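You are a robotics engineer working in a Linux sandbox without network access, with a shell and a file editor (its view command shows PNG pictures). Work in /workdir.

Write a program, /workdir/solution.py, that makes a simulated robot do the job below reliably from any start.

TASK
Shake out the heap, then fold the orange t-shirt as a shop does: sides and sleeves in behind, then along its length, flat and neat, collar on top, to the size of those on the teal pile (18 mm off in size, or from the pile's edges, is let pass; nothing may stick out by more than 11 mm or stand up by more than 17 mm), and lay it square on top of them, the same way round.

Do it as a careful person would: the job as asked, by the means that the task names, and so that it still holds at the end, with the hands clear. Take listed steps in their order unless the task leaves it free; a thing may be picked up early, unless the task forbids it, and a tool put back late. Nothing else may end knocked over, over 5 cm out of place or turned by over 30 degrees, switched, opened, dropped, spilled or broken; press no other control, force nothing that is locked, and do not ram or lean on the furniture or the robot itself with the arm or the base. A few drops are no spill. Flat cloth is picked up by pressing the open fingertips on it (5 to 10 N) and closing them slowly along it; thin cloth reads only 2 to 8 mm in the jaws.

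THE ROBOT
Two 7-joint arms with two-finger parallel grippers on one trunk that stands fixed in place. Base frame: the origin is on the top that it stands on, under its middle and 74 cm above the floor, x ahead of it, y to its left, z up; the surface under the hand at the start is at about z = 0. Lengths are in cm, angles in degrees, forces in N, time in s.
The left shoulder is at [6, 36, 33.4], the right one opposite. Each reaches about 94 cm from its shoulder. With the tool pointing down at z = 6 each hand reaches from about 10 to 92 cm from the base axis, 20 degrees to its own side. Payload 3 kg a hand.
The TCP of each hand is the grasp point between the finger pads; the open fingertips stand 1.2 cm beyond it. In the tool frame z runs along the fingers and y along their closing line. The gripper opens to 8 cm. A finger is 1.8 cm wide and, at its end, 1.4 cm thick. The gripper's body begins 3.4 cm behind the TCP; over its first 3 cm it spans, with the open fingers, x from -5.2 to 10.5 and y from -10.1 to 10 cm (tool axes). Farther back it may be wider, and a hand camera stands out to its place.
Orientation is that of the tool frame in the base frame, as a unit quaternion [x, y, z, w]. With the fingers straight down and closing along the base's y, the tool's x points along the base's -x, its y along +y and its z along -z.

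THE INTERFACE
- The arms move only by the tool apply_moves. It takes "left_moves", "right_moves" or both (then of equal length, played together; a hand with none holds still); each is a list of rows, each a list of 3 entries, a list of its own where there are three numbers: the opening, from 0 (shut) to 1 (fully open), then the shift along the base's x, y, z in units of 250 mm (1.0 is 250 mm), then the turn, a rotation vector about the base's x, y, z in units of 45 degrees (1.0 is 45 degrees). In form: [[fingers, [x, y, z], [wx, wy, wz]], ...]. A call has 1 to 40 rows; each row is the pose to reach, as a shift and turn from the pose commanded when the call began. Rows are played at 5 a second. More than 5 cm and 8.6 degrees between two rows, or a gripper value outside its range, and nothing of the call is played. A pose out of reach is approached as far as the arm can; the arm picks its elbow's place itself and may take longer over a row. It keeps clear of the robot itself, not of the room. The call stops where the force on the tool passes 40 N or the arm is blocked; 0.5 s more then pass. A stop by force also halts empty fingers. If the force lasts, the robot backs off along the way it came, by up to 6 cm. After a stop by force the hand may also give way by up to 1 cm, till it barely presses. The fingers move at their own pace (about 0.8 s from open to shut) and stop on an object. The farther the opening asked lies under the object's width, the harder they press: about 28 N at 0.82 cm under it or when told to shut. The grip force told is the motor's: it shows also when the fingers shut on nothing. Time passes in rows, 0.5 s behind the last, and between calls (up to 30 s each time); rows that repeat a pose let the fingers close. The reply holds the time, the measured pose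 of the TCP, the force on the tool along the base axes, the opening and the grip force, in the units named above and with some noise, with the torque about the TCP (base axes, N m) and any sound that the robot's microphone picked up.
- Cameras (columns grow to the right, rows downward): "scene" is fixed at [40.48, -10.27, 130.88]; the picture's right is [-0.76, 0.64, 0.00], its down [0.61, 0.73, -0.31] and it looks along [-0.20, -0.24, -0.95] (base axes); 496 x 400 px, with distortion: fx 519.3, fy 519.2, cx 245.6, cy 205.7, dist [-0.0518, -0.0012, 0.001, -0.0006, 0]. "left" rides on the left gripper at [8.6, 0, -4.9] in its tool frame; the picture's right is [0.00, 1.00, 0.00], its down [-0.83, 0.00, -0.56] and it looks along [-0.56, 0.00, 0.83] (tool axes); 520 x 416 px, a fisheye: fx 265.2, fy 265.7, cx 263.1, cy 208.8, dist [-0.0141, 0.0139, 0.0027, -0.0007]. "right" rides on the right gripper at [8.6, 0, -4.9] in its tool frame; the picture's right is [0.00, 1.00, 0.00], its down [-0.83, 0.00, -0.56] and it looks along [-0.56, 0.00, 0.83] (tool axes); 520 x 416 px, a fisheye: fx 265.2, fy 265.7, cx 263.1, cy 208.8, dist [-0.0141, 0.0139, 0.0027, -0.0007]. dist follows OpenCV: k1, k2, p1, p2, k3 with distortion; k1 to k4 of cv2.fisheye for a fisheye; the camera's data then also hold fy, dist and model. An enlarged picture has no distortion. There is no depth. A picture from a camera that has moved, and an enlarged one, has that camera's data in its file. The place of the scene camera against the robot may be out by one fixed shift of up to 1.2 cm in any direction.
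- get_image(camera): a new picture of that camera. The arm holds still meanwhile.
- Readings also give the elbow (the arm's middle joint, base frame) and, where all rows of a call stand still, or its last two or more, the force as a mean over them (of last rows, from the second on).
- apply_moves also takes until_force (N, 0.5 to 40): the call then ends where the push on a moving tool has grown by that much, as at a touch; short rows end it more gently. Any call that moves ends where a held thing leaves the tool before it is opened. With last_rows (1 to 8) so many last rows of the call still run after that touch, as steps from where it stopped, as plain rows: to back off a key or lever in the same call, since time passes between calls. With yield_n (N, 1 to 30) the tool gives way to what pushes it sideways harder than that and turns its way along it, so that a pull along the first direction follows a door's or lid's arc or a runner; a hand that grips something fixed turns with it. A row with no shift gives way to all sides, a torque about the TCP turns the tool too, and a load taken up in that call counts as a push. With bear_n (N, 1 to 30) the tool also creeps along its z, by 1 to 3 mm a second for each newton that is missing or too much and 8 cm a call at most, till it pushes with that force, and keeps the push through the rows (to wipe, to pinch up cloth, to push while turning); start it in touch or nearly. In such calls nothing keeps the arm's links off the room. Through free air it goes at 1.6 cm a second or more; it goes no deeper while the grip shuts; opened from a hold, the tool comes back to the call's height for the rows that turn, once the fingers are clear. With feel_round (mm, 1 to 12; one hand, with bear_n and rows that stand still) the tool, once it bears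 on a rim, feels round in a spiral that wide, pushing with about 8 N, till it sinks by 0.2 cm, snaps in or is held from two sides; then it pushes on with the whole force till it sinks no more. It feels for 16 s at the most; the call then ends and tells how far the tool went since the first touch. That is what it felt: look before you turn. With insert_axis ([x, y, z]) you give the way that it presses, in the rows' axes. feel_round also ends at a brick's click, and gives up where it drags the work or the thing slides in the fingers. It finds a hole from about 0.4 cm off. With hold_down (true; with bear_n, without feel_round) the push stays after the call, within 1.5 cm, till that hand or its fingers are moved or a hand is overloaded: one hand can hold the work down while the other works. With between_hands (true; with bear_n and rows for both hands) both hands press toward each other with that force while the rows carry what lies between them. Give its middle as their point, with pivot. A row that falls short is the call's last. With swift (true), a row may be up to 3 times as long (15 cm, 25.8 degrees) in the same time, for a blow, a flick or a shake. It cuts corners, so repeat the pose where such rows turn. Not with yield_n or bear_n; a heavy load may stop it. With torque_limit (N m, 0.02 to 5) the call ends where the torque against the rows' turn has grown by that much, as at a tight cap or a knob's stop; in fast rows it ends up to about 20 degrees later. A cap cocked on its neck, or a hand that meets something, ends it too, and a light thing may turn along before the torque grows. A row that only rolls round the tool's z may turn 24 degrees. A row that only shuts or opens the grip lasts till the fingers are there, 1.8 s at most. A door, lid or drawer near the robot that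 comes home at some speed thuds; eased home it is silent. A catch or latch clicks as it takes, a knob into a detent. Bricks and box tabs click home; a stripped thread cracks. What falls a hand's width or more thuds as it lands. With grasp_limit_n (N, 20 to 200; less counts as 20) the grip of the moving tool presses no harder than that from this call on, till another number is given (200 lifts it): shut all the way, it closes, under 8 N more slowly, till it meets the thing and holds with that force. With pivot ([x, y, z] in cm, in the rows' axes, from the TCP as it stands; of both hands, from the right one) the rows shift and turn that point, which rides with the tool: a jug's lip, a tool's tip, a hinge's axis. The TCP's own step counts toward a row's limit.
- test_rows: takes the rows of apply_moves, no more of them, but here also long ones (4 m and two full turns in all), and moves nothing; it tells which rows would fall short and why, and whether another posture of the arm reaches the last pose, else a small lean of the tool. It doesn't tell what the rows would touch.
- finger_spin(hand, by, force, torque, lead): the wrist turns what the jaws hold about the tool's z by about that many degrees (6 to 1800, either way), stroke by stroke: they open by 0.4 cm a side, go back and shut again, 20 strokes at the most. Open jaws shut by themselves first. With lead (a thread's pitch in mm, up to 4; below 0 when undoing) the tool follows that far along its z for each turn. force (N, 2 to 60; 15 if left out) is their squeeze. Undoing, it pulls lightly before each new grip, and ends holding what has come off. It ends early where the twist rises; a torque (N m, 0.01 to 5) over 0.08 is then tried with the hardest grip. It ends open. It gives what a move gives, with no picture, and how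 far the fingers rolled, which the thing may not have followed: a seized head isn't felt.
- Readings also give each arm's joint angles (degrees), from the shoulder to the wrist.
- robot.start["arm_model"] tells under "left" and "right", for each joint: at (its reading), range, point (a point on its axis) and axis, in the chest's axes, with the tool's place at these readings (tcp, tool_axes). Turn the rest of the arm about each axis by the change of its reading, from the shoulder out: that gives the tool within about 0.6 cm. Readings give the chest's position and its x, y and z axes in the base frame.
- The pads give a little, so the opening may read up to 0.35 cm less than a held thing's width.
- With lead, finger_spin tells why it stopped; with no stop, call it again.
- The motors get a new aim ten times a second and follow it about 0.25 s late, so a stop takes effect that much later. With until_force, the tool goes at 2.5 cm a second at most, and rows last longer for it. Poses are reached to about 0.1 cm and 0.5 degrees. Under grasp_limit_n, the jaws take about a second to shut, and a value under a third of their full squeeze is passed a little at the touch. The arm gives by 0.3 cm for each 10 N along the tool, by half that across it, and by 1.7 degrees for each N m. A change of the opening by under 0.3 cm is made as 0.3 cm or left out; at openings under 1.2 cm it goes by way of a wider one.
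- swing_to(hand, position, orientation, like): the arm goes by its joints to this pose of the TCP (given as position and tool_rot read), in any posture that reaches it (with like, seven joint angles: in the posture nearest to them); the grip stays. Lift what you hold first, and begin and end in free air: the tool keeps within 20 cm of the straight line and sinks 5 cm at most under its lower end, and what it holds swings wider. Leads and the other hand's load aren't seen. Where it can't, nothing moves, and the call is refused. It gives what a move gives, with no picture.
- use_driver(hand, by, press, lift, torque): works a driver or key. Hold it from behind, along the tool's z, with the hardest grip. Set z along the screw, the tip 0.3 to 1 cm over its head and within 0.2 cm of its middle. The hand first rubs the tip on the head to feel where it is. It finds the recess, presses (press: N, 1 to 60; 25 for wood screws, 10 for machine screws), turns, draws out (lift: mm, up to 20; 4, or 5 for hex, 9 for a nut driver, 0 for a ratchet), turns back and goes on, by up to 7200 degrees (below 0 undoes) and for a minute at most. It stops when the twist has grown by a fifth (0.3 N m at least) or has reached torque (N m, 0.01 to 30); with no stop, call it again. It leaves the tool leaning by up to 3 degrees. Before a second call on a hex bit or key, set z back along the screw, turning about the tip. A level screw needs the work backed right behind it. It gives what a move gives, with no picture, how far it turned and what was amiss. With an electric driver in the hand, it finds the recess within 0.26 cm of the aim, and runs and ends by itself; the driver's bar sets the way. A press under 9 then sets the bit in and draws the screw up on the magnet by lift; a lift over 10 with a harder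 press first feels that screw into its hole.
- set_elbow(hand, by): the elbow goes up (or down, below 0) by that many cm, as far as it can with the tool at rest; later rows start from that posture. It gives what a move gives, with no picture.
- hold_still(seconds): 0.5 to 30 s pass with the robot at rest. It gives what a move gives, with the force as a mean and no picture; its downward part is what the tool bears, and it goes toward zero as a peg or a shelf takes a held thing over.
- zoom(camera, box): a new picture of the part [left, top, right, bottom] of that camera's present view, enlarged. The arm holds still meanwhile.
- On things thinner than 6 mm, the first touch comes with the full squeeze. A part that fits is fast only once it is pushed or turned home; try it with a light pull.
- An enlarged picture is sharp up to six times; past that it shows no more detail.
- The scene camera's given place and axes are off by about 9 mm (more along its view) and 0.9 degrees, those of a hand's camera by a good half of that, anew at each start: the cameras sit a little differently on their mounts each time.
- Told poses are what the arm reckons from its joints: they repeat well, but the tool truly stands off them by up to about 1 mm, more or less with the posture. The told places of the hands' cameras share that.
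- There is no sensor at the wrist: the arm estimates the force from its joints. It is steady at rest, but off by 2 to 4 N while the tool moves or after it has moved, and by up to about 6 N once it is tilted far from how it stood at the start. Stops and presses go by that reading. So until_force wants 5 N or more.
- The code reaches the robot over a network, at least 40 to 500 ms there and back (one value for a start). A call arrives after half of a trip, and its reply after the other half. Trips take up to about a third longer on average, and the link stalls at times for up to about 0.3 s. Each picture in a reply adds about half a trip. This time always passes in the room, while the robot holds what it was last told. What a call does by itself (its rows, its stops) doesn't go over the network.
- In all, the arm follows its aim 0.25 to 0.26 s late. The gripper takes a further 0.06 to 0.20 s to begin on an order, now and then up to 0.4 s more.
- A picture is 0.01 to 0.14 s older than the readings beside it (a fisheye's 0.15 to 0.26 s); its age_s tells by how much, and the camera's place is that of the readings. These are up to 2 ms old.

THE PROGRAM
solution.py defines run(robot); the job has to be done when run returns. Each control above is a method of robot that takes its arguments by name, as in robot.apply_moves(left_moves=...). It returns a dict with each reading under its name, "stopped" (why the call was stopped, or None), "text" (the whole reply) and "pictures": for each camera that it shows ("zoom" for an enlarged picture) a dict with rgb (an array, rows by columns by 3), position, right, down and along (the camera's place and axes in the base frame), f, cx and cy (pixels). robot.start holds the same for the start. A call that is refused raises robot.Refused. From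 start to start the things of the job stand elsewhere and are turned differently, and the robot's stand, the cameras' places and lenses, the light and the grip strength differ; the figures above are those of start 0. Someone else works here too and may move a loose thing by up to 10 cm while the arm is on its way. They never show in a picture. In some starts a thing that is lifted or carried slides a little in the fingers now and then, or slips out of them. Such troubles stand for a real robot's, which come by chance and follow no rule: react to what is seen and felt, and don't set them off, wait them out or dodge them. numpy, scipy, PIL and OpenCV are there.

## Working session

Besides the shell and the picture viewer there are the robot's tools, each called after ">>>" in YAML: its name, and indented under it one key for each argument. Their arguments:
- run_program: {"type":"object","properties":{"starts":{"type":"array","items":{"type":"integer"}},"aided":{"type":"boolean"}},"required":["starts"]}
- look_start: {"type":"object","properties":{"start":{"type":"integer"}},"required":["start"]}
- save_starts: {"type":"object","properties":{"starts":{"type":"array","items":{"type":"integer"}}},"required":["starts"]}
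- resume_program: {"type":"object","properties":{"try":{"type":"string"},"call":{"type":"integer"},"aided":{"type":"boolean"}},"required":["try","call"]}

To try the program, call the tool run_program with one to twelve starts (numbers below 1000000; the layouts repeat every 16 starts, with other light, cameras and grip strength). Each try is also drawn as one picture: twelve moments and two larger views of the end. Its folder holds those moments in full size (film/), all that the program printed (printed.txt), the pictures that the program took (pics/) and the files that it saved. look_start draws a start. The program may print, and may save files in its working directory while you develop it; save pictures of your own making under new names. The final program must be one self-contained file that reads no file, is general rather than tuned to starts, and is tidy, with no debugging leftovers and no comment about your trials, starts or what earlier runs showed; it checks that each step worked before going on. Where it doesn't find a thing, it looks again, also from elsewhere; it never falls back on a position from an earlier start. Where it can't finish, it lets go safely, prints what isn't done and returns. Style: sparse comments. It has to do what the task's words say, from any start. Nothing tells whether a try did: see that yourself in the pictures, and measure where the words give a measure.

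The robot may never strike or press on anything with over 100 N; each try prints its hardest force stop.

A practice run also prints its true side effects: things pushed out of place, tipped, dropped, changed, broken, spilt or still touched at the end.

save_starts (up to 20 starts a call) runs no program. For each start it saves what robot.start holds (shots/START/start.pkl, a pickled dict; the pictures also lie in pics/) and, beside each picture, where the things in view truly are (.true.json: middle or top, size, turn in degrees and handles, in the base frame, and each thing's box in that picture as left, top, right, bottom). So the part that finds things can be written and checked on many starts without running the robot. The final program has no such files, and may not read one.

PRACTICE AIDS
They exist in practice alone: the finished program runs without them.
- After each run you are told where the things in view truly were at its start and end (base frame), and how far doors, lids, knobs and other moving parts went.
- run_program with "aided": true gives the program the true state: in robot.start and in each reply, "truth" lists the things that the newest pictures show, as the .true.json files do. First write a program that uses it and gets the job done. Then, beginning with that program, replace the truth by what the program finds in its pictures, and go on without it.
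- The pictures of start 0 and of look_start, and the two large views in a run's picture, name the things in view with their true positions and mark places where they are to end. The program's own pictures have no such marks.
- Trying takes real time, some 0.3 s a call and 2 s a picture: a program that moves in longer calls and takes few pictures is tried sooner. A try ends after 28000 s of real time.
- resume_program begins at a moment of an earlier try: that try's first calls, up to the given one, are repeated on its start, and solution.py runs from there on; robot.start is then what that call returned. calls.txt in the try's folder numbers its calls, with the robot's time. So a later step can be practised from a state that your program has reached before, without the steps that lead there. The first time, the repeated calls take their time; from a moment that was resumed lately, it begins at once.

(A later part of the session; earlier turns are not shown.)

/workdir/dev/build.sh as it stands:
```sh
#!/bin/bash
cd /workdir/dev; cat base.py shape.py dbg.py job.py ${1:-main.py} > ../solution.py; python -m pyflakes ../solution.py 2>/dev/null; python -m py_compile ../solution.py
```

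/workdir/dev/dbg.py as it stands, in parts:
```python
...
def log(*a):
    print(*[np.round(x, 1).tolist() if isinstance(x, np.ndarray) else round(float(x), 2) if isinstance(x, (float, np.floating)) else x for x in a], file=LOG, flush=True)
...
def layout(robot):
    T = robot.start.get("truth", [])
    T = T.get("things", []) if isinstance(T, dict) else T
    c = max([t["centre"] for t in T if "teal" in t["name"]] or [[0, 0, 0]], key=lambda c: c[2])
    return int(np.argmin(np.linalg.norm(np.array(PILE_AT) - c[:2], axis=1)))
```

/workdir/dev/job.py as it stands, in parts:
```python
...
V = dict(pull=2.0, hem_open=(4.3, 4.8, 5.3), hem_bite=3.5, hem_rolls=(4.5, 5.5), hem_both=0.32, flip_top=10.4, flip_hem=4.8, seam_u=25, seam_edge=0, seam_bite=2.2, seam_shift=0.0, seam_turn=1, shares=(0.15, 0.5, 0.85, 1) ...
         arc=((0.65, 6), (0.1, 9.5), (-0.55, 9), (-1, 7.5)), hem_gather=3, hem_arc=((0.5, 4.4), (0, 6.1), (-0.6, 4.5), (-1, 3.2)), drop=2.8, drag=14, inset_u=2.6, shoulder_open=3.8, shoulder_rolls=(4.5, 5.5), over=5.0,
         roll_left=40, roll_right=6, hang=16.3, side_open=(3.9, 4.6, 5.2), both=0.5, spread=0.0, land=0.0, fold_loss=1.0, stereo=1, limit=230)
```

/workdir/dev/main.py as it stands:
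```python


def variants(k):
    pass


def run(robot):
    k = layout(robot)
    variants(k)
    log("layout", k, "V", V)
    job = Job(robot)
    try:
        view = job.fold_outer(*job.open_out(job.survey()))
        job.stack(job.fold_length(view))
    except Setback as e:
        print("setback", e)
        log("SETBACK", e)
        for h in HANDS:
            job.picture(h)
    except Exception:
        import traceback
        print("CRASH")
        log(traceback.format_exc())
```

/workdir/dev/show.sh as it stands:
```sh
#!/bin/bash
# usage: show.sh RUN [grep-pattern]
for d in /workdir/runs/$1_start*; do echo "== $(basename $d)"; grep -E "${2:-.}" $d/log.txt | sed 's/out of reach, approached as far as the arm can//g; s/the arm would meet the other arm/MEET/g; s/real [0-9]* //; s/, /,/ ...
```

>>> run_program:
  starts: [0,1,2,3,6,8,9,11,12,13,14,15]
  aided: true

```text
start 0: the program ran to its end; ended at 256 s after 106 calls; force stops 0; side effects: none; picture: runs/042_start0/film.png
truly, at the start (base frame, cm): orange t-shirt middle [26.2, -45.4, 3.6], its own corners (two of the hem, then the upper outer ends) [[26.6, -38.1, 0.3], [28.3, -46.6, 2.0], [16.1, -47.0, 0.1], [33.9, -40.0, 0.1]], the middle of its top edge [21.4, -54.7, 0.3], 17% lying open; folded teal t-shirt middle [32.2, -9.6, 3.1], turned 72.0 degrees; folded teal t-shirt middle [31.2, -9.7, 1.0], turned 69.0 degrees
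truly, at the end (base frame, cm): orange t-shirt middle [26.2, -45.4, 3.6], its own corners (two of the hem, then the upper outer ends) [[26.6, -38.1, 0.3], [28.3, -46.6, 2.0], [16.1, -47.0, 0.1], [33.9, -40.0, 0.1]], the middle of its top edge [21.4, -54.7, 0.3], 17% lying open; folded teal t-shirt middle [32.2, -9.6, 3.1], turned 72.0 degrees; folded teal t-shirt middle [31.2, -9.7, 1.0], turned 69.0 degrees

start 1: the program ran to its end; ended at 246 s after 105 calls; force stops 0; side effects: none; picture: runs/042_start1/film.png
truly, at the start (base frame, cm): orange t-shirt middle [26.2, -45.4, 3.6], its own corners (two of the hem, then the upper outer ends) [[26.6, -38.1, 0.3], [28.3, -46.6, 2.0], [16.1, -47.0, 0.1], [33.9, -40.0, 0.1]], the middle of its top edge [21.4, -54.7, 0.3], 17% lying open; folded teal t-shirt middle [32.4, -6.4, 3.1], turned 115.0 degrees; folded teal t-shirt middle [31.6, -7.3, 1.0], turned 112.0 degrees
truly, at the end (base frame, cm): orange t-shirt middle [26.2, -45.4, 3.6], its own corners (two of the hem, then the upper outer ends) [[26.6, -38.1, 0.3], [28.3, -46.6, 2.0], [16.1, -47.0, 0.1], [33.9, -40.0, 0.1]], the middle of its top edge [21.4, -54.7, 0.3], 17% lying open; folded teal t-shirt middle [32.4, -6.4, 3.1], turned 115.0 degrees; folded teal t-shirt middle [31.6, -7.3, 1.0], turned 112.0 degrees

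start 2: the program ran to its end; ended at 237 s after 105 calls; force stops 0; side effects: none; picture: runs/042_start2/film.png
truly, at the start (base frame, cm): orange t-shirt middle [26.2, -45.4, 3.6], its own corners (two of the hem, then the upper outer ends) [[26.6, -38.1, 0.3], [28.3, -46.6, 2.0], [16.1, -47.0, 0.1], [33.9, -40.0, 0.1]], the middle of its top edge [21.4, -54.7, 0.3], 17% lying open; folded teal t-shirt middle [28.8, -6.2, 3.1], turned 95.0 degrees; folded teal t-shirt middle [27.6, -7.0, 1.0], turned 93.0 degrees
truly, at the end (base frame, cm): orange t-shirt middle [26.2, -45.4, 3.6], its own corners (two of the hem, then the upper outer ends) [[26.6, -38.1, 0.3], [28.3, -46.6, 2.0], [16.1, -47.0, 0.1], [33.9, -40.0, 0.1]], the middle of its top edge [21.4, -54.7, 0.3], 17% lying open; folded teal t-shirt middle [28.8, -6.2, 3.1], turned 95.0 degrees; folded teal t-shirt middle [27.6, -7.0, 1.0], turned 93.0 degrees

start 3: the program ran to its end; ended at 254 s after 105 calls; force stops 0; side effects: none; picture: runs/042_start3/film.png
truly, at the start (base frame, cm): orange t-shirt middle [26.2, -45.4, 3.6], its own corners (two of the hem, then the upper outer ends) [[26.6, -38.1, 0.3], [28.3, -46.6, 2.0], [16.1, -47.0, 0.1], [33.9, -40.0, 0.1]], the middle of its top edge [21.4, -54.7, 0.3], 17% lying open; folded teal t-shirt middle [33.7, -15.7, 3.1], turned 91.0 degrees; folded teal t-shirt middle [32.9, -16.2, 1.0], turned 88.0 degrees
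truly, at the end (base frame, cm): orange t-shirt middle [26.2, -45.4, 3.6], its own corners (two of the hem, then the upper outer ends) [[26.6, -38.1, 0.3], [28.3, -46.6, 2.0], [16.1, -47.0, 0.1], [33.9, -40.0, 0.1]], the middle of its top edge [21.4, -54.7, 0.3], 17% lying open; folded teal t-shirt middle [33.7, -15.7, 3.1], turned 91.0 degrees; folded teal t-shirt middle [32.9, -16.2, 1.0], turned 88.0 degrees

start 6: the program ran to its end; ended at 242 s after 105 calls; force stops 0; side effects: none; picture: runs/042_start6/film.png
truly, at the start (base frame, cm): orange t-shirt middle [26.2, -45.4, 3.6], its own corners (two of the hem, then the upper outer ends) [[26.6, -38.1, 0.3], [28.3, -46.6, 2.0], [16.1, -47.0, 0.1], [33.9, -40.0, 0.1]], the middle of its top edge [21.4, -54.7, 0.3], 17% lying open; folded teal t-shirt middle [32.5, -4.5, 3.1], turned 107.0 degrees; folded teal t-shirt middle [31.5, -5.8, 1.0], turned 104.0 degrees
truly, at the end (base frame, cm): orange t-shirt middle [26.2, -45.4, 3.6], its own corners (two of the hem, then the upper outer ends) [[26.6, -38.1, 0.3], [28.3, -46.6, 2.0], [16.1, -47.0, 0.1], [33.9, -40.0, 0.1]], the middle of its top edge [21.4, -54.7, 0.3], 17% lying open; folded teal t-shirt middle [32.5, -4.2, 3.1], turned 107.0 degrees; folded teal t-shirt middle [31.6, -5.5, 1.0], turned 104.0 degrees

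start 8: the program ran to its end; ended at 251 s after 108 calls; force stops 0; side effects: none; picture: runs/042_start8/film.png
truly, at the start (base frame, cm): orange t-shirt middle [26.2, -45.4, 3.6], its own corners (two of the hem, then the upper outer ends) [[26.6, -38.1, 0.3], [28.3, -46.6, 2.0], [16.1, -47.0, 0.1], [33.9, -40.0, 0.1]], the middle of its top edge [21.4, -54.7, 0.3], 17% lying open; folded teal t-shirt middle [29.1, -6.9, 3.1], turned 117.0 degrees; folded teal t-shirt middle [28.4, -7.7, 1.0], turned 114.0 degrees
truly, at the end (base frame, cm): orange t-shirt middle [26.2, -45.4, 3.6], its own corners (two of the hem, then the upper outer ends) [[26.6, -38.1, 0.3], [28.3, -46.6, 2.0], [16.1, -47.0, 0.1], [33.9, -40.0, 0.1]], the middle of its top edge [21.4, -54.7, 0.3], 17% lying open; folded teal t-shirt middle [29.2, -6.6, 3.1], turned 117.0 degrees; folded teal t-shirt middle [28.5, -7.4, 1.0], turned 115.0 degrees

start 9: the program ran to its end; ended at 254 s after 107 calls; force stops 0; side effects: none; picture: runs/042_start9/film.png
truly, at the start (base frame, cm): orange t-shirt middle [26.2, -45.4, 3.6], its own corners (two of the hem, then the upper outer ends) [[26.6, -38.1, 0.3], [28.3, -46.6, 2.0], [16.1, -47.0, 0.1], [33.9, -40.0, 0.1]], the middle of its top edge [21.4, -54.7, 0.3], 17% lying open; folded teal t-shirt middle [27.8, -6.1, 3.1], turned 111.0 degrees; folded teal t-shirt middle [27.0, -7.2, 1.0], turned 108.0 degrees
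truly, at the end (base frame, cm): orange t-shirt middle [26.2, -45.4, 3.6], its own corners (two of the hem, then the upper outer ends) [[26.6, -38.1, 0.3], [28.3, -46.6, 2.0], [16.1, -47.0, 0.1], [33.9, -40.0, 0.1]], the middle of its top edge [21.4, -54.7, 0.3], 17% lying open; folded teal t-shirt middle [28.0, -5.9, 3.1], turned 112.0 degrees; folded teal t-shirt middle [27.1, -7.1, 1.0], turned 109.0 degrees

start 11: the program ran to its end; ended at 268 s after 105 calls; force stops 0; side effects: none; picture: runs/042_start11/film.png
truly, at the start (base frame, cm): orange t-shirt middle [26.2, -45.4, 3.6], its own corners (two of the hem, then the upper outer ends) [[26.6, -38.1, 0.3], [28.3, -46.6, 2.0], [16.1, -47.0, 0.1], [33.9, -40.0, 0.1]], the middle of its top edge [21.4, -54.7, 0.3], 17% lying open; folded teal t-shirt middle [30.3, -5.4, 3.1], turned 116.0 degrees; folded teal t-shirt middle [29.6, -6.2, 1.0], turned 113.0 degrees
truly, at the end (base frame, cm): orange t-shirt middle [26.2, -45.4, 3.6], its own corners (two of the hem, then the upper outer ends) [[26.6, -38.1, 0.3], [28.3, -46.6, 2.0], [16.1, -47.0, 0.1], [33.9, -40.0, 0.1]], the middle of its top edge [21.4, -54.7, 0.3], 17% lying open; folded teal t-shirt middle [30.5, -4.9, 3.1], turned 117.0 degrees; folded teal t-shirt middle [29.8, -5.8, 1.0], turned 114.0 degrees

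start 12: the program ran to its end; ended at 253 s after 106 calls; force stops 0; side effects: none; picture: runs/042_start12/film.png
truly, at the start (base frame, cm): orange t-shirt middle [26.2, -45.4, 3.6], its own corners (two of the hem, then the upper outer ends) [[26.6, -38.1, 0.3], [28.3, -46.6, 2.0], [16.1, -47.0, 0.1], [33.9, -40.0, 0.1]], the middle of its top edge [21.4, -54.7, 0.3], 17% lying open; folded teal t-shirt middle [31.0, -14.9, 3.1], turned 82.0 degrees; folded teal t-shirt middle [30.1, -14.5, 1.0], turned 79.0 degrees
truly, at the end (base frame, cm): orange t-shirt middle [26.2, -45.4, 3.6], its own corners (two of the hem, then the upper outer ends) [[26.6, -38.1, 0.3], [28.3, -46.6, 2.0], [16.1, -47.0, 0.1], [33.9, -40.0, 0.1]], the middle of its top edge [21.4, -54.7, 0.3], 17% lying open; folded teal t-shirt middle [31.0, -14.9, 3.1], turned 82.0 degrees; folded teal t-shirt middle [30.1, -14.5, 1.0], turned 79.0 degrees

start 13: the program ran to its end; ended at 238 s after 106 calls; force stops 0; side effects: none; picture: runs/042_start13/film.png
truly, at the start (base frame, cm): orange t-shirt middle [26.2, -45.4, 3.6], its own corners (two of the hem, then the upper outer ends) [[26.6, -38.1, 0.3], [28.3, -46.6, 2.0], [16.1, -47.0, 0.1], [33.9, -40.0, 0.1]], the middle of its top edge [21.4, -54.7, 0.3], 17% lying open; folded teal t-shirt middle [32.9, -14.5, 3.1], turned 70.0 degrees; folded teal t-shirt middle [31.9, -14.7, 1.0], turned 67.0 degrees
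truly, at the end (base frame, cm): orange t-shirt middle [26.2, -45.4, 3.6], its own corners (two of the hem, then the upper outer ends) [[26.6, -38.1, 0.3], [28.3, -46.6, 2.0], [16.1, -47.0, 0.1], [33.9, -40.0, 0.1]], the middle of its top edge [21.4, -54.7, 0.3], 17% lying open; folded teal t-shirt middle [33.0, -14.3, 3.1], turned 70.0 degrees; folded teal t-shirt middle [31.9, -14.7, 1.0], turned 67.0 degrees

start 14: the program ran to its end; ended at 247 s after 106 calls; force stops 0; side effects: none; picture: runs/042_start14/film.png
truly, at the start (base frame, cm): orange t-shirt middle [26.2, -45.4, 3.6], its own corners (two of the hem, then the upper outer ends) [[26.6, -38.1, 0.3], [28.3, -46.6, 2.0], [16.1, -47.0, 0.1], [33.9, -40.0, 0.1]], the middle of its top edge [21.4, -54.7, 0.3], 17% lying open; folded teal t-shirt middle [35.1, -14.7, 3.1], turned 91.0 degrees; folded teal t-shirt middle [34.2, -15.1, 1.0], turned 88.0 degrees
truly, at the end (base frame, cm): orange t-shirt middle [26.2, -45.4, 3.6], its own corners (two of the hem, then the upper outer ends) [[26.6, -38.1, 0.3], [28.3, -46.6, 2.0], [16.1, -47.0, 0.1], [33.9, -40.0, 0.1]], the middle of its top edge [21.4, -54.7, 0.3], 17% lying open; folded teal t-shirt middle [35.1, -14.7, 3.1], turned 91.0 degrees; folded teal t-shirt middle [34.2, -15.1, 1.0], turned 88.0 degrees

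start 15: the program ran to its end; ended at 278 s after 106 calls; force stops 0; side effects: none; picture: runs/042_start15/film.png
truly, at the start (base frame, cm): orange t-shirt middle [26.2, -45.4, 3.6], its own corners (two of the hem, then the upper outer ends) [[26.6, -38.1, 0.3], [28.3, -46.6, 2.0], [16.1, -47.0, 0.1], [33.9, -40.0, 0.1]], the middle of its top edge [21.4, -54.7, 0.3], 17% lying open; folded teal t-shirt middle [32.2, -14.9, 3.1], turned 121.0 degrees; folded teal t-shirt middle [31.6, -15.8, 1.0], turned 118.0 degrees
truly, at the end (base frame, cm): orange t-shirt middle [26.2, -45.4, 3.6], its own corners (two of the hem, then the upper outer ends) [[26.6, -38.1, 0.3], [28.3, -46.6, 2.0], [16.1, -47.0, 0.1], [33.9, -40.0, 0.1]], the middle of its top edge [21.4, -54.7, 0.3], 17% lying open; folded teal t-shirt middle [32.2, -14.9, 3.1], turned 121.0 degrees; folded teal t-shirt middle [31.6, -15.8, 1.0], turned 118.0 degrees
```

```bash
cd /workdir; dev/show.sh 042 'SHORT|text|SETBACK|setback|Error|refused|elbow' 220
```

```text
== 042_start0
elbow sim 240.9 L [46.2,-6.1,26.1] 0.0 [-0.2,1.1,-0.6] R [40.5,-21.5,26.0] 0.0 [-0.5,-0.5,1.3] 
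== 042_start1
== 042_start11
== 042_start12
elbow sim 238.7 L [43.8,-8.2,26.0] 0.0 [-0.2,1.2,-0.2] R [41.5,-24.4,26.0] 0.0 [-1.1,0.3,-0.5] 
== 042_start13
elbow sim 225.8 L [46.7,-11.4,25.9] 0.0 [2.3,1.1,1.8] R [40.8,-26.6,26.1] 0.0 [-0.4,-1.0,1.3] 
== 042_start14
elbow sim 234.4 L [46.9,-6.8,26.0] 0.0 [-1.1,2.9,2.1] R [46.6,-23.2,26.0] 0.0 [0.1,-0.4,0.2] 
== 042_start15
elbow sim 261.8 L [37.8,-0.9,26.0] 0.0 [1.4,-0.2,2.7] R [46.4,-14.7,26.0] 0.0 [-2.2,0.0,2.2] 
== 042_start2
== 042_start3
elbow sim 241.2 L [46.3,-7.5,25.9] 0.0 [-1.8,0.8,-3.2] R [46.2,-23.7,26.0] 0.0 [-0.4,-0.1,1.6] 
== 042_start6
== 042_start8
== 042_start9
```

```bash
cd /workdir; python - <<'E'
p='/workdir/dev/main.py'; s=open(p).read()
s=s.replace("    pass\n","    V.update(seam_turn=(1.0, 1.15, 1.3)[k % 3], seam_shift=(0, 1)[k // 3 % 2])\n",1)
s=s.replace('log("layout", k, "V", V)','log("layout", k, "V", {a: b for a, b in V.items() if V0[a] != b})').replace("    k = layout(robot)\n","    k, V0 = layout(robot), dict(V)\n")
open(p,'w').write(s)
E
dev/build.sh
```

```text
(no output)
```

>>> run_program:
  starts: [32,33,34,35,36,37,38,39,40,41,42,47]
  aided: true

```text
start 32: the program ran to its end; ended at 290 s after 141 calls; force stops 0; side effects: none; picture: runs/043_start32/film.png
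truly, at the start (base frame, cm): orange t-shirt middle [26.2, -45.4, 3.6], its own corners (two of the hem, then the upper outer ends) [[26.6, -38.1, 0.3], [28.3, -46.6, 2.0], [16.1, -47.0, 0.1], [33.9, -40.0, 0.1]], the middle of its top edge [21.4, -54.7, 0.3], 17% lying open; folded teal t-shirt middle [32.2, -9.6, 3.1], turned 72.0 degrees; folded teal t-shirt middle [31.2, -9.7, 1.0], turned 69.0 degrees
truly, at the end (base frame, cm): orange t-shirt middle [34.3, -11.3, 5.6], its own corners (two of the hem, then the upper outer ends) [[22.5, -12.6, 5.1], [26.9, -0.7, 4.7], [34.1, -5.0, 4.6], [38.5, -17.8, 4.6]], the middle of its top edge [21.6, -8.2, 5.1], 29% lying open; folded teal t-shirt middle [32.2, -9.6, 3.1], turned 72.0 degrees; folded teal t-shirt middle [31.2, -9.7, 1.0], turned 69.0 degrees

start 33: the program ran to its end; ended at 306 s after 139 calls; force stops 0; side effects: none; picture: runs/043_start33/film.png
truly, at the start (base frame, cm): orange t-shirt middle [26.2, -45.4, 3.6], its own corners (two of the hem, then the upper outer ends) [[26.6, -38.1, 0.3], [28.3, -46.6, 2.0], [16.1, -47.0, 0.1], [33.9, -40.0, 0.1]], the middle of its top edge [21.4, -54.7, 0.3], 17% lying open; folded teal t-shirt middle [32.4, -6.4, 3.1], turned 115.0 degrees; folded teal t-shirt middle [31.6, -7.3, 1.0], turned 112.0 degrees
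truly, at the end (base frame, cm): orange t-shirt middle [33.7, -6.5, 5.4], its own corners (two of the hem, then the upper outer ends) [[26.1, -16.1, 4.7], [19.4, -3.0, 5.0], [36.8, -4.5, 4.7], [33.1, -4.9, 5.6]], the middle of its top edge [21.8, -11.1, 4.3], 30% lying open; folded teal t-shirt middle [32.4, -6.4, 3.1], turned 115.0 degrees; folded teal t-shirt middle [31.6, -7.3, 1.0], turned 112.0 degrees

start 34: the program ran to its end; ended at 335 s after 146 calls; force stops 0; side effects: none; picture: runs/043_start34/film.png
truly, at the start (base frame, cm): orange t-shirt middle [26.2, -45.4, 3.6], its own corners (two of the hem, then the upper outer ends) [[26.6, -38.1, 0.3], [28.3, -46.6, 2.0], [16.1, -47.0, 0.1], [33.9, -40.0, 0.1]], the middle of its top edge [21.4, -54.7, 0.3], 17% lying open; folded teal t-shirt middle [28.8, -6.2, 3.1], turned 95.0 degrees; folded teal t-shirt middle [27.6, -7.0, 1.0], turned 93.0 degrees
truly, at the end (base frame, cm): orange t-shirt middle [30.5, -5.2, 5.4], its own corners (two of the hem, then the upper outer ends) [[20.2, -12.0, 4.8], [20.1, 2.1, 5.1], [27.3, -3.8, 4.6], [31.1, -2.5, 6.3]], the middle of its top edge [17.8, -5.2, 4.3], 29% lying open; folded teal t-shirt middle [28.8, -6.2, 3.1], turned 95.0 degrees; folded teal t-shirt middle [27.6, -7.0, 1.0], turned 93.0 degrees

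start 35: the program ran to its end; ended at 266 s after 145 calls; force stops 0; side effects: none; picture: runs/043_start35/film.png
truly, at the start (base frame, cm): orange t-shirt middle [26.2, -45.4, 3.6], its own corners (two of the hem, then the upper outer ends) [[26.6, -38.1, 0.3], [28.3, -46.6, 2.0], [16.1, -47.0, 0.1], [33.9, -40.0, 0.1]], the middle of its top edge [21.4, -54.7, 0.3], 17% lying open; folded teal t-shirt middle [33.7, -15.7, 3.1], turned 91.0 degrees; folded teal t-shirt middle [32.9, -16.2, 1.0], turned 88.0 degrees
truly, at the end (base frame, cm): orange t-shirt middle [35.9, -15.3, 5.6], its own corners (two of the hem, then the upper outer ends) [[26.2, -21.5, 4.9], [27.1, -4.4, 3.8], [34.4, -12.2, 4.7], [34.9, -12.7, 6.4]], the middle of its top edge [23.2, -14.4, 4.3], 28% lying open; folded teal t-shirt middle [33.7, -15.7, 3.1], turned 91.0 degrees; folded teal t-shirt middle [32.9, -16.2, 1.0], turned 88.0 degrees

start 36: the program ran to its end; ended at 306 s after 146 calls; force stops 0; side effects: none; picture: runs/043_start36/film.png
truly, at the start (base frame, cm): orange t-shirt middle [26.2, -45.4, 3.6], its own corners (two of the hem, then the upper outer ends) [[26.6, -38.1, 0.3], [28.3, -46.6, 2.0], [16.1, -47.0, 0.1], [33.9, -40.0, 0.1]], the middle of its top edge [21.4, -54.7, 0.3], 17% lying open; folded teal t-shirt middle [31.5, -8.3, 3.1], turned 75.0 degrees; folded teal t-shirt middle [30.6, -8.2, 1.0], turned 72.0 degrees
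truly, at the end (base frame, cm): orange t-shirt middle [33.2, -7.3, 5.5], its own corners (two of the hem, then the upper outer ends) [[24.5, -9.7, 4.7], [27.7, 2.2, 5.2], [31.5, -7.7, 5.4], [29.8, -2.7, 6.0]], the middle of its top edge [21.9, -3.2, 5.4], 28% lying open; folded teal t-shirt middle [31.5, -8.3, 3.1], turned 75.0 degrees; folded teal t-shirt middle [30.6, -8.2, 1.0], turned 72.0 degrees

start 37: the program ran to its end; ended at 231 s after 105 calls; force stops 0; side effects: none; picture: runs/043_start37/film.png
truly, at the start (base frame, cm): orange t-shirt middle [26.2, -45.4, 3.6], its own corners (two of the hem, then the upper outer ends) [[26.6, -38.1, 0.3], [28.3, -46.6, 2.0], [16.1, -47.0, 0.1], [33.9, -40.0, 0.1]], the middle of its top edge [21.4, -54.7, 0.3], 17% lying open; folded teal t-shirt middle [32.0, -5.3, 3.1], turned 78.0 degrees; folded teal t-shirt middle [31.1, -5.0, 1.0], turned 76.0 degrees
truly, at the end (base frame, cm): orange t-shirt middle [32.7, 37.8, 0.5], its own corners (two of the hem, then the upper outer ends) [[49.6, 61.9, 0.2], [17.9, 63.4, 2.8], [28.4, 26.8, 0.6], [53.8, 26.2, -2.3]], the middle of its top edge [29.8, 15.6, 0.3], 84% lying open
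setback the shirt would not lie flat

start 38: the program ran to its end; ended at 289 s after 148 calls; force stops 1, the hardest at 40 N; side effects: none; picture: runs/043_start38/film.png
truly, at the start (base frame, cm): orange t-shirt middle [26.2, -45.4, 3.6], its own corners (two of the hem, then the upper outer ends) [[26.6, -38.1, 0.3], [28.3, -46.6, 2.0], [16.1, -47.0, 0.1], [33.9, -40.0, 0.1]], the middle of its top edge [21.4, -54.7, 0.3], 17% lying open; folded teal t-shirt middle [32.5, -4.5, 3.1], turned 107.0 degrees; folded teal t-shirt middle [31.5, -5.8, 1.0], turned 104.0 degrees
truly, at the end (base frame, cm): orange t-shirt middle [34.4, -3.4, 5.6], its own corners (two of the hem, then the upper outer ends) [[28.7, -13.2, 4.7], [24.7, 2.3, 5.1], [33.3, -0.9, 4.6], [32.4, -4.9, 5.3]], the middle of its top edge [26.1, -4.6, 6.0], 28% lying open; folded teal t-shirt middle [32.5, -4.2, 3.1], turned 107.0 degrees; folded teal t-shirt middle [31.6, -5.5, 1.0], turned 104.0 degrees

start 39: the program ran to its end; ended at 243 s after 103 calls; force stops 0; side effects: none; picture: runs/043_start39/film.png
truly, at the start (base frame, cm): orange t-shirt middle [26.2, -45.4, 3.6], its own corners (two of the hem, then the upper outer ends) [[26.6, -38.1, 0.3], [28.3, -46.6, 2.0], [16.1, -47.0, 0.1], [33.9, -40.0, 0.1]], the middle of its top edge [21.4, -54.7, 0.3], 17% lying open; folded teal t-shirt middle [33.7, -8.3, 3.1], turned 92.0 degrees; folded teal t-shirt middle [32.8, -8.8, 1.0], turned 90.0 degrees
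truly, at the end (base frame, cm): orange t-shirt middle [31.7, 36.0, 0.5], its own corners (two of the hem, then the upper outer ends) [[46.6, 60.6, 0.2], [17.4, 61.7, 0.5], [29.1, 25.3, 0.8], [54.3, 24.0, -1.5]], the middle of its top edge [28.2, 14.5, 0.2], 83% lying open
setback the shirt would not lie flat

start 40: the program ran to its end; ended at 292 s after 146 calls; force stops 0; side effects: none; picture: runs/043_start40/film.png
truly, at the start (base frame, cm): orange t-shirt middle [26.2, -45.4, 3.6], its own corners (two of the hem, then the upper outer ends) [[26.6, -38.1, 0.3], [28.3, -46.6, 2.0], [16.1, -47.0, 0.1], [33.9, -40.0, 0.1]], the middle of its top edge [21.4, -54.7, 0.3], 17% lying open; folded teal t-shirt middle [29.1, -6.9, 3.1], turned 117.0 degrees; folded teal t-shirt middle [28.4, -7.7, 1.0], turned 114.0 degrees
truly, at the end (base frame, cm): orange t-shirt middle [29.9, -6.5, 5.4], its own corners (two of the hem, then the upper outer ends) [[23.4, -16.2, 4.3], [16.0, -2.7, 5.1], [30.3, -7.9, 4.6], [26.6, -3.2, 5.9]], the middle of its top edge [17.8, -11.0, 4.2], 31% lying open; folded teal t-shirt middle [29.1, -6.9, 3.1], turned 117.0 degrees; folded teal t-shirt middle [28.4, -7.7, 1.0], turned 114.0 degrees

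start 41: the program ran to its end; ended at 318 s after 139 calls; force stops 0; side effects: none; picture: runs/043_start41/film.png
truly, at the start (base frame, cm): orange t-shirt middle [26.2, -45.4, 3.6], its own corners (two of the hem, then the upper outer ends) [[26.6, -38.1, 0.3], [28.3, -46.6, 2.0], [16.1, -47.0, 0.1], [33.9, -40.0, 0.1]], the middle of its top edge [21.4, -54.7, 0.3], 17% lying open; folded teal t-shirt middle [27.8, -6.1, 3.1], turned 111.0 degrees; folded teal t-shirt middle [27.0, -7.2, 1.0], turned 108.0 degrees
truly, at the end (base frame, cm): orange t-shirt middle [29.6, -4.5, 5.6], its own corners (two of the hem, then the upper outer ends) [[21.7, -11.3, 4.9], [19.9, -4.9, 5.0], [28.4, -7.9, 5.4], [26.4, -1.6, 6.2]], the middle of its top edge [17.9, -9.0, 4.3], 27% lying open; folded teal t-shirt middle [28.0, -5.7, 3.1], turned 112.0 degrees; folded teal t-shirt middle [27.1, -6.9, 1.0], turned 109.0 degrees

start 42: the program ran to its end; ended at 300 s after 148 calls; force stops 0; side effects: none; picture: runs/043_start42/film.png
truly, at the start (base frame, cm): orange t-shirt middle [26.2, -45.4, 3.6], its own corners (two of the hem, then the upper outer ends) [[26.6, -38.1, 0.3], [28.3, -46.6, 2.0], [16.1, -47.0, 0.1], [33.9, -40.0, 0.1]], the middle of its top edge [21.4, -54.7, 0.3], 17% lying open; folded teal t-shirt middle [29.6, -9.3, 3.1], turned 78.0 degrees; folded teal t-shirt middle [28.7, -9.0, 1.0], turned 75.0 degrees
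truly, at the end (base frame, cm): orange t-shirt middle [31.4, -9.5, 5.5], its own corners (two of the hem, then the upper outer ends) [[20.3, -11.9, 4.8], [23.3, 0.6, 5.2], [30.9, -10.1, 5.0], [33.8, -14.5, 5.4]], the middle of its top edge [19.0, -5.7, 4.3], 29% lying open; folded teal t-shirt middle [29.6, -9.2, 3.1], turned 78.0 degrees; folded teal t-shirt middle [28.7, -8.9, 1.0], turned 75.0 degrees

start 47: the program ran to its end; ended at 293 s after 143 calls; force stops 0; side effects: none; picture: runs/043_start47/film.png
truly, at the start (base frame, cm): orange t-shirt middle [26.2, -45.4, 3.6], its own corners (two of the hem, then the upper outer ends) [[26.6, -38.1, 0.3], [28.3, -46.6, 2.0], [16.1, -47.0, 0.1], [33.9, -40.0, 0.1]], the middle of its top edge [21.4, -54.7, 0.3], 17% lying open; folded teal t-shirt middle [32.2, -14.9, 3.1], turned 121.0 degrees; folded teal t-shirt middle [31.6, -15.8, 1.0], turned 118.0 degrees
truly, at the end (base frame, cm): orange t-shirt middle [33.5, -12.2, 5.5], its own corners (two of the hem, then the upper outer ends) [[27.8, -22.5, 4.7], [23.9, -13.2, 5.4], [36.5, -9.2, 4.7], [32.7, -10.9, 6.0]], the middle of its top edge [22.0, -18.5, 4.3], 27% lying open; folded teal t-shirt middle [32.2, -14.9, 3.1], turned 121.0 degrees; folded teal t-shirt middle [31.6, -15.8, 1.0], turned 118.0 degrees
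```

```bash
cd /workdir; dev/show.sh 043 'layout|MOVE|SHORT|SETBACK|setback|Error|half folded|^strip|bundle|stacked' 170
```

```text
== 043_start32
layout 0 V {}
MOVE spread 6.0
MOVE lay_open 79.0
MOVE flip 122.4
half folded [26.2,36.5,83.1,1.0,0.0,-5.1,-9.4] miss 0.02 fold at [8.8,10.1]
strip 21.68 22.38 length 48.4 heading 83.82 ends [25.4,12.4] [30.6,60.5]
bundle 22.76 22.26 23.96 95.29 [38.0,7.2]
stacked sim 275.9 L [32.5,0.0,6.9] 0.53 [-0.2,0.2,0.5] R [26.7,-16.5,7.0] 0.72 [2.9,-0.3,0.8] 
== 043_start33
layout 1 V {'seam_turn': 1.15}
MOVE spread 6.5
MOVE lay_open 78.8
MOVE flip 119.2
half folded [26.3,36.6,85.3,1.0,-0.0,-6.1,-10.2] miss 0.02 fold at [10.3,10.1]
strip 20.74 22.02 length 49.13 heading 82.73 ends [24.0,12.3] [30.2,61.1]
bundle 22.67 22.45 24.22 90.42 [36.6,8.6]
stacked sim 290.4 L [25.4,0.2,7.0] 0.51 [0.6,-1.9,0.1] R [32.9,-15.9,6.9] 0.68 [-0.3,0.6,2.0] 
== 043_start34
layout 2 V {'seam_turn': 1.3}
MOVE spread 6.9
MOVE lay_open 84.0
MOVE flip 127.2
half folded [25.2,37.0,84.5,1.0,-0.0,-4.9,-9.8] miss 0.03 fold at [9.2,10.4]
strip 21.16 21.36 length 48.96 heading 83.8 ends [23.8,12.7] [29.1,61.4]
bundle 22.51 21.53 24.68 100.1 [40.9,8.5]
stacked sim 317.6 L [24.5,2.2,7.0] 0.72 [0.5,-2.0,2.5] R [26.2,-13.9,6.8] 0.68 [-1.1,-1.7,1.5] 
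== 043_start35
layout 3 V {'seam_shift': 1}
MOVE spread 5.6
MOVE lay_open 64.2
MOVE flip 106.8
half folded [25.2,38.0,85.9,1.0,-0.0,-6.6,-8.8] miss 0.04 fold at [9.3,8.2]
strip 21.56 20.4 length 47.6 heading 82.68 ends [24.2,14.5] [30.3,61.7]
bundle 21.46 21.52 23.65 94.23 [40.1,6.2]
stacked sim 255.0 L [30.7,-7.2,6.9] 0.66 [-0.3,0.2,1.1] R [30.8,-23.1,7.0] 0.79 [0.8,-0.3,3.6] 
== 043_start36
layout 4 V {'seam_shift': 1,'seam_turn': 1.15}
MOVE spread 6.2
MOVE lay_open 84.8
MOVE flip 129.7
half folded [26.3,39.0,84.8,1.0,-0.0,-2.6,-10.2] miss 0.03 fold at [9.0,11.5]
strip 20.62 21.18 length 48.9 heading 85.81 ends [25.1,14.9] [28.7,63.7]
bundle 21.43 21.63 26.14 94.19 [39.1,6.8]
stacked sim 292.7 L [30.6,1.4,6.8] 0.62 [-0.9,-0.6,-1.0] R [26.4,-14.4,6.9] 0.5 [-2.3,-0.7,5.2] 
== 043_start37
layout 5 V {'seam_shift': 1,'seam_turn': 1.3}
MOVE spread 6.0
MOVE lay_open 77.8
MOVE flip 121.0
setback the fingers would not take both layers of the hem
MOVE lay_open 154.8
MOVE lay_open 194.4
SETBACK the shirt would not lie flat
== 043_start38
layout 6 V {}
MOVE spread 5.6
SHORT sim 36.7 L [32.4,30.0,1.6] 0.43 [-0.1,0.0,1.4] R [38.0,6.0,27.3] 0.39 [-0.3,0.8,0.7] stopped in row 4 (left hand): the force on the tool passed its limit a
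MOVE lay_open 68.2
MOVE flip 111.2
half folded [27.1,35.7,83.7,1.0,0.0,-4.9,-10.8] miss 0.03 fold at [10.6,11.1]
strip 21.97 21.0 length 46.42 heading 83.48 ends [24.8,13.4] [30.1,59.5]
bundle 23.76 21.86 23.44 96.47 [38.5,10.7]
stacked sim 276.4 L [26.8,4.2,6.9] 0.55 [1.5,1.2,2.4] R [31.9,-12.8,7.0] 0.47 [2.3,0.0,2.4] 
== 043_start39
layout 7 V {'seam_turn': 1.15}
MOVE spread 6.2
MOVE lay_open 77.9
MOVE flip 119.9
setback the fingers would not take both layers of the hem
MOVE lay_open 155.8
MOVE lay_open 201.4
SETBACK the shirt would not lie flat
== 043_start40
layout 8 V {'seam_turn': 1.3}
MOVE spread 5.5
MOVE lay_open 68.6
MOVE flip 113.0
half folded [25.2,36.5,85.5,1.0,0.0,-5.1,-10.0] miss 0.02 fold at [10.3,9.7]
strip 19.88 22.63 length 48.88 heading 82.75 ends [23.1,12.5] [29.3,61.0]
bundle 22.49 22.11 24.3 94.77 [40.1,9.3]
stacked sim 279.2 L [21.7,-0.2,6.9] 0.63 [-0.4,0.3,1.7] R [29.4,-15.6,7.0] 0.69 [0.1,-0.9,2.4] 
== 043_start41
layout 9 V {'seam_shift': 1}
MOVE spread 6.5
MOVE lay_open 82.8
MOVE flip 124.2
half folded [25.8,37.0,84.9,1.0,-0.0,-4.0,-10.3] miss 0.01 fold at [9.9,10.8]
strip 20.57 19.57 length 49.44 heading 85.05 ends [24.1,12.6] [28.4,61.9]
bundle 21.56 19.66 24.91 93.64 [38.1,9.8]
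stacked sim 302.1 L [22.1,0.4,6.9] 0.64 [0.7,2.5,-0.2] R [27.4,-13.0,6.8] 0.68 [-0.8,-1.7,0.8] 
== 043_start42
layout 10 V {'seam_shift': 1,'seam_turn': 1.15}
MOVE spread 5.6
MOVE lay_open 68.5
MOVE flip 112.5
half folded [25.6,36.5,86.2,1.0,-0.0,-4.4,-10.0] miss 0.02 fold at [9.9,10.1]
strip 21.39 21.3 length 48.71 heading 84.86 ends [24.6,12.4] [29.0,60.9]
bundle 22.36 21.76 23.54 93.39 [39.4,7.0]
stacked sim 286.6 L [28.4,-0.7,7.0] 0.65 [-0.3,-1.5,0.8] R [25.0,-16.2,6.9] 0.61 [1.1,-2.4,6.2] 
== 043_start47
layout 15 V {'seam_shift': 1}
MOVE spread 5.8
MOVE lay_open 73.8
MOVE flip 117.8
half folded [26.7,36.5,82.8,1.0,-0.0,-6.6,-10.7] miss 0.02 fold at [10.3,11.1]
strip 19.61 20.51 length 48.79 heading 81.9 ends [23.1,12.5] [30.0,60.8]
bundle 20.52 20.24 24.62 98.87 [38.4,7.0]
stacked sim 280.2 L [25.0,-9.4,7.0] 0.72 [1.4,1.2,0.9] R [33.6,-22.2,7.0] 0.49 [1.0,0.6,0.4] 
```

```bash
cd /workdir; python dev/end.py 3 250 '043_*'
```

```text
043_start32 len 24.8 (-11.5..13.3) wid 23.4 (-12.2..11.2) h50 6.8 h90 8.1 h99.5 8.7 top 8.4 pile (23.1, 20.7)
043_start33 len 25.1 (-13.0..12.1) wid 23.7 (-12.1..11.6) h50 6.6 h90 7.9 h99.5 8.2 top 8.2 pile (23.1, 20.7)
043_start34 len 25.2 (-12.3..12.9) wid 24.4 (-11.1..13.3) h50 7.1 h90 7.8 h99.5 8.3 top 7.7 pile (23.1, 20.6)
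043_start35 len 24.3 (-11.4..12.9) wid 22.9 (-11.2..11.7) h50 6.9 h90 7.9 h99.5 8.5 top 8.3 pile (23.0, 20.2)
043_start36 len 26.1 (-12.9..13.2) wid 22.4 (-10.4..12.1) h50 7.0 h90 8.1 h99.5 8.8 top 8.2 pile (23.1, 20.6)
043_start38 len 23.8 (-10.4..13.4) wid 23.3 (-11.3..11.9) h50 7.0 h90 8.0 h99.5 8.8 top 8.5 pile (22.9, 20.5)
043_start40 len 25.3 (-13.1..12.2) wid 24.2 (-12.8..11.5) h50 6.8 h90 7.5 h99.5 8.1 top 7.7 pile (23.2, 20.7)
043_start41 len 25.2 (-12.1..13.1) wid 21.9 (-10.4..11.5) h50 7.4 h90 8.3 h99.5 8.8 top 8.5 pile (23.1, 20.6)
043_start42 len 25.1 (-12.2..12.9) wid 22.8 (-11.0..11.8) h50 7.0 h90 7.8 h99.5 8.4 top 8.1 pile (23.1, 20.7)
043_start47 len 24.9 (-11.6..13.3) wid 21.3 (-9.9..11.4) h50 7.2 h90 7.9 h99.5 8.1 top 7.8 pile (22.9, 20.6)
```

View /workdir/pics/a.png

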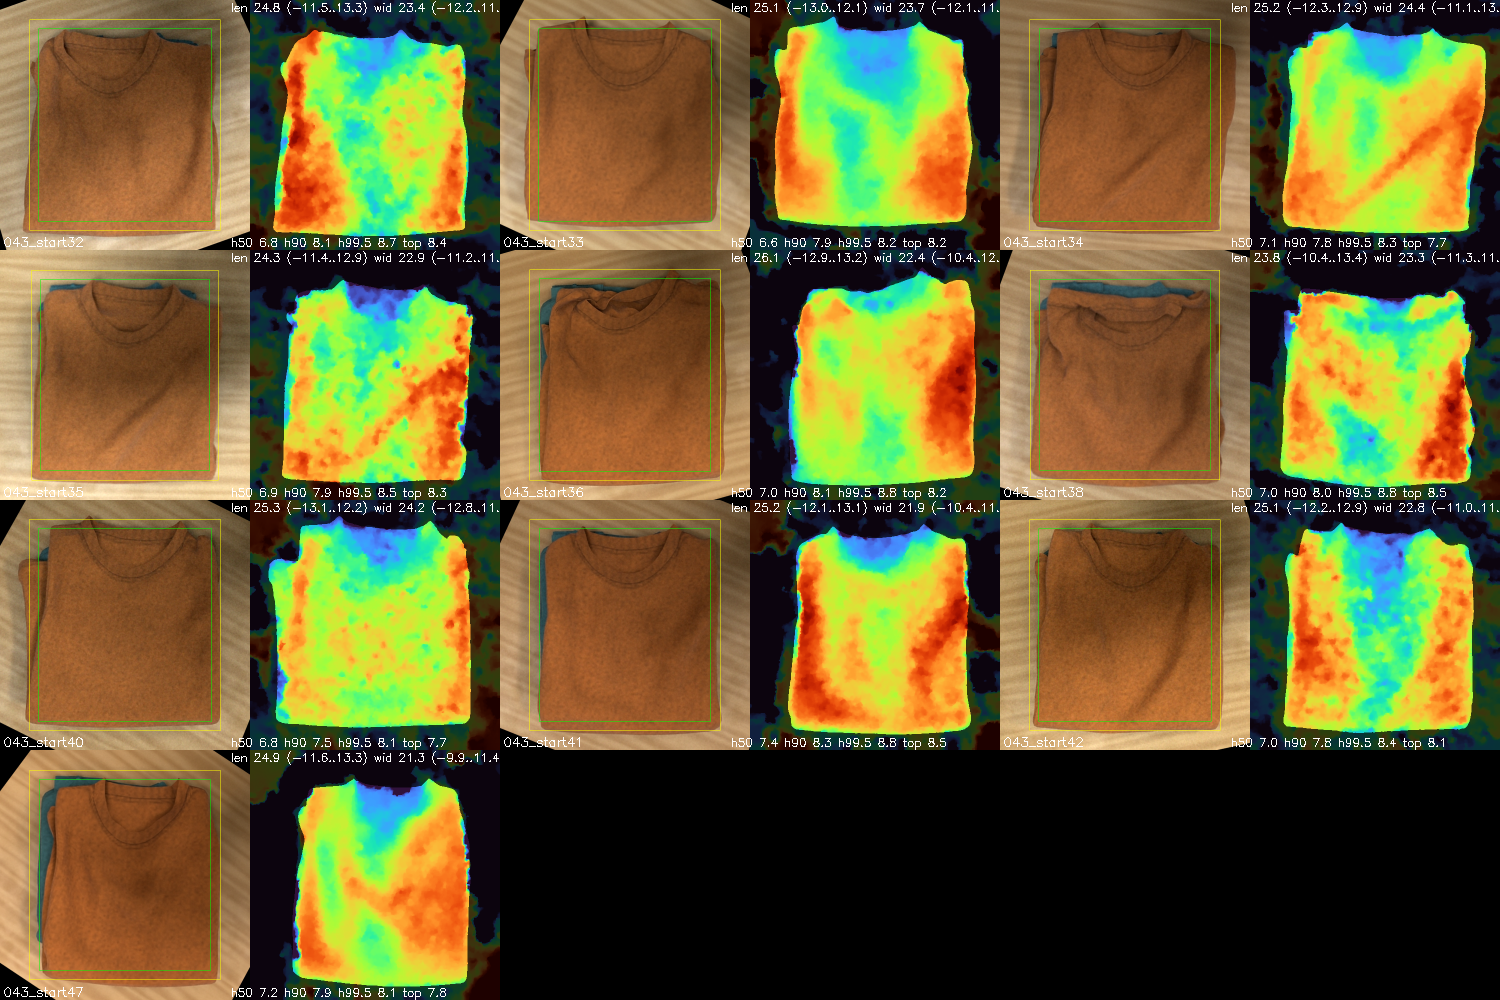

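```bash
cd /workdir; python - <<'E'
import json,glob
d=json.load(open(glob.glob('/workdir/shots/0/pics/*scene.true.json')[0]))
T=d.get('things',d) if isinstance(d,dict) else d
for t in T: print(t)
if isinstance(d,dict): print({k:v for k,v in d.items() if k!='things'})
E
ls runs/043_start33 runs/043_start33/pics | head -20; python dev/strip.py 4 380 '043_*'
```

```text
{'name': 'orange t-shirt', 'centre': [26.2, -45.4, 3.6], 'corners': [[36.2, -39.1, 1.0], [28.7, -34.8, 1.2], [14.8, -46.4, 0.5], [23.2, -55.2, 0.2]], 'top_z': 13.2, 'own_corners': [[26.6, -38.1, 0.3], [28.3, -46.6, 2.0], [16.1, -47.0, 0.1], [33.9, -40.0, 0.1]], 'lies_open': 0.17, 'neck': [21.4, -54.7, 0.3], 'box': [164, 192, 236, 272]}
{'name': 'folded teal t-shirt', 'centre': [32.2, -9.6, 3.1], 'size': [21.5, 24.4, 2.1], 'yaw': 72.0, 'tilt': 0, 'foot_top_z': [2.1, 4.1], 'box': [217, 300, 329, 411]}
{'name': 'folded teal t-shirt', 'centre': [31.2, -9.7, 1.0], 'size': [21.5, 24.4, 2.1], 'yaw': 69.0, 'tilt': 0, 'foot_top_z': [-0.2, 2.2], 'box': [220, 299, 324, 353]}
{'time_s': 0.0}
runs/043_start33:
calls.txt
film
film.png
log.txt
pics
printed.txt
solution.py

runs/043_start33/pics:
000_left.json
000_left.png
000_right.json
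000_right.png
000_scene.json
000_scene.png
002_left.json
002_left.png
003_right.json
003_right.png
043_start32 w 21.7 22.4 h50 1.0 max 2.8
043_start33 w 20.7 22.0 h50 1.5 max 3.4
043_start34 w 21.2 21.4 h50 1.6 max 4.3
043_start35 w 21.6 20.4 h50 1.2 max 3.5
043_start36 w 20.6 21.2 h50 1.7 max 4.9
043_start38 w 22.0 21.0 h50 1.3 max 3.7
043_start40 w 19.9 22.6 h50 1.7 max 4.1
043_start41 w 20.6 19.6 h50 1.4 max 4.8
043_start42 w 21.4 21.3 h50 1.3 max 4.3
043_start47 w 19.6 20.5 h50 1.5 max 3.5
```

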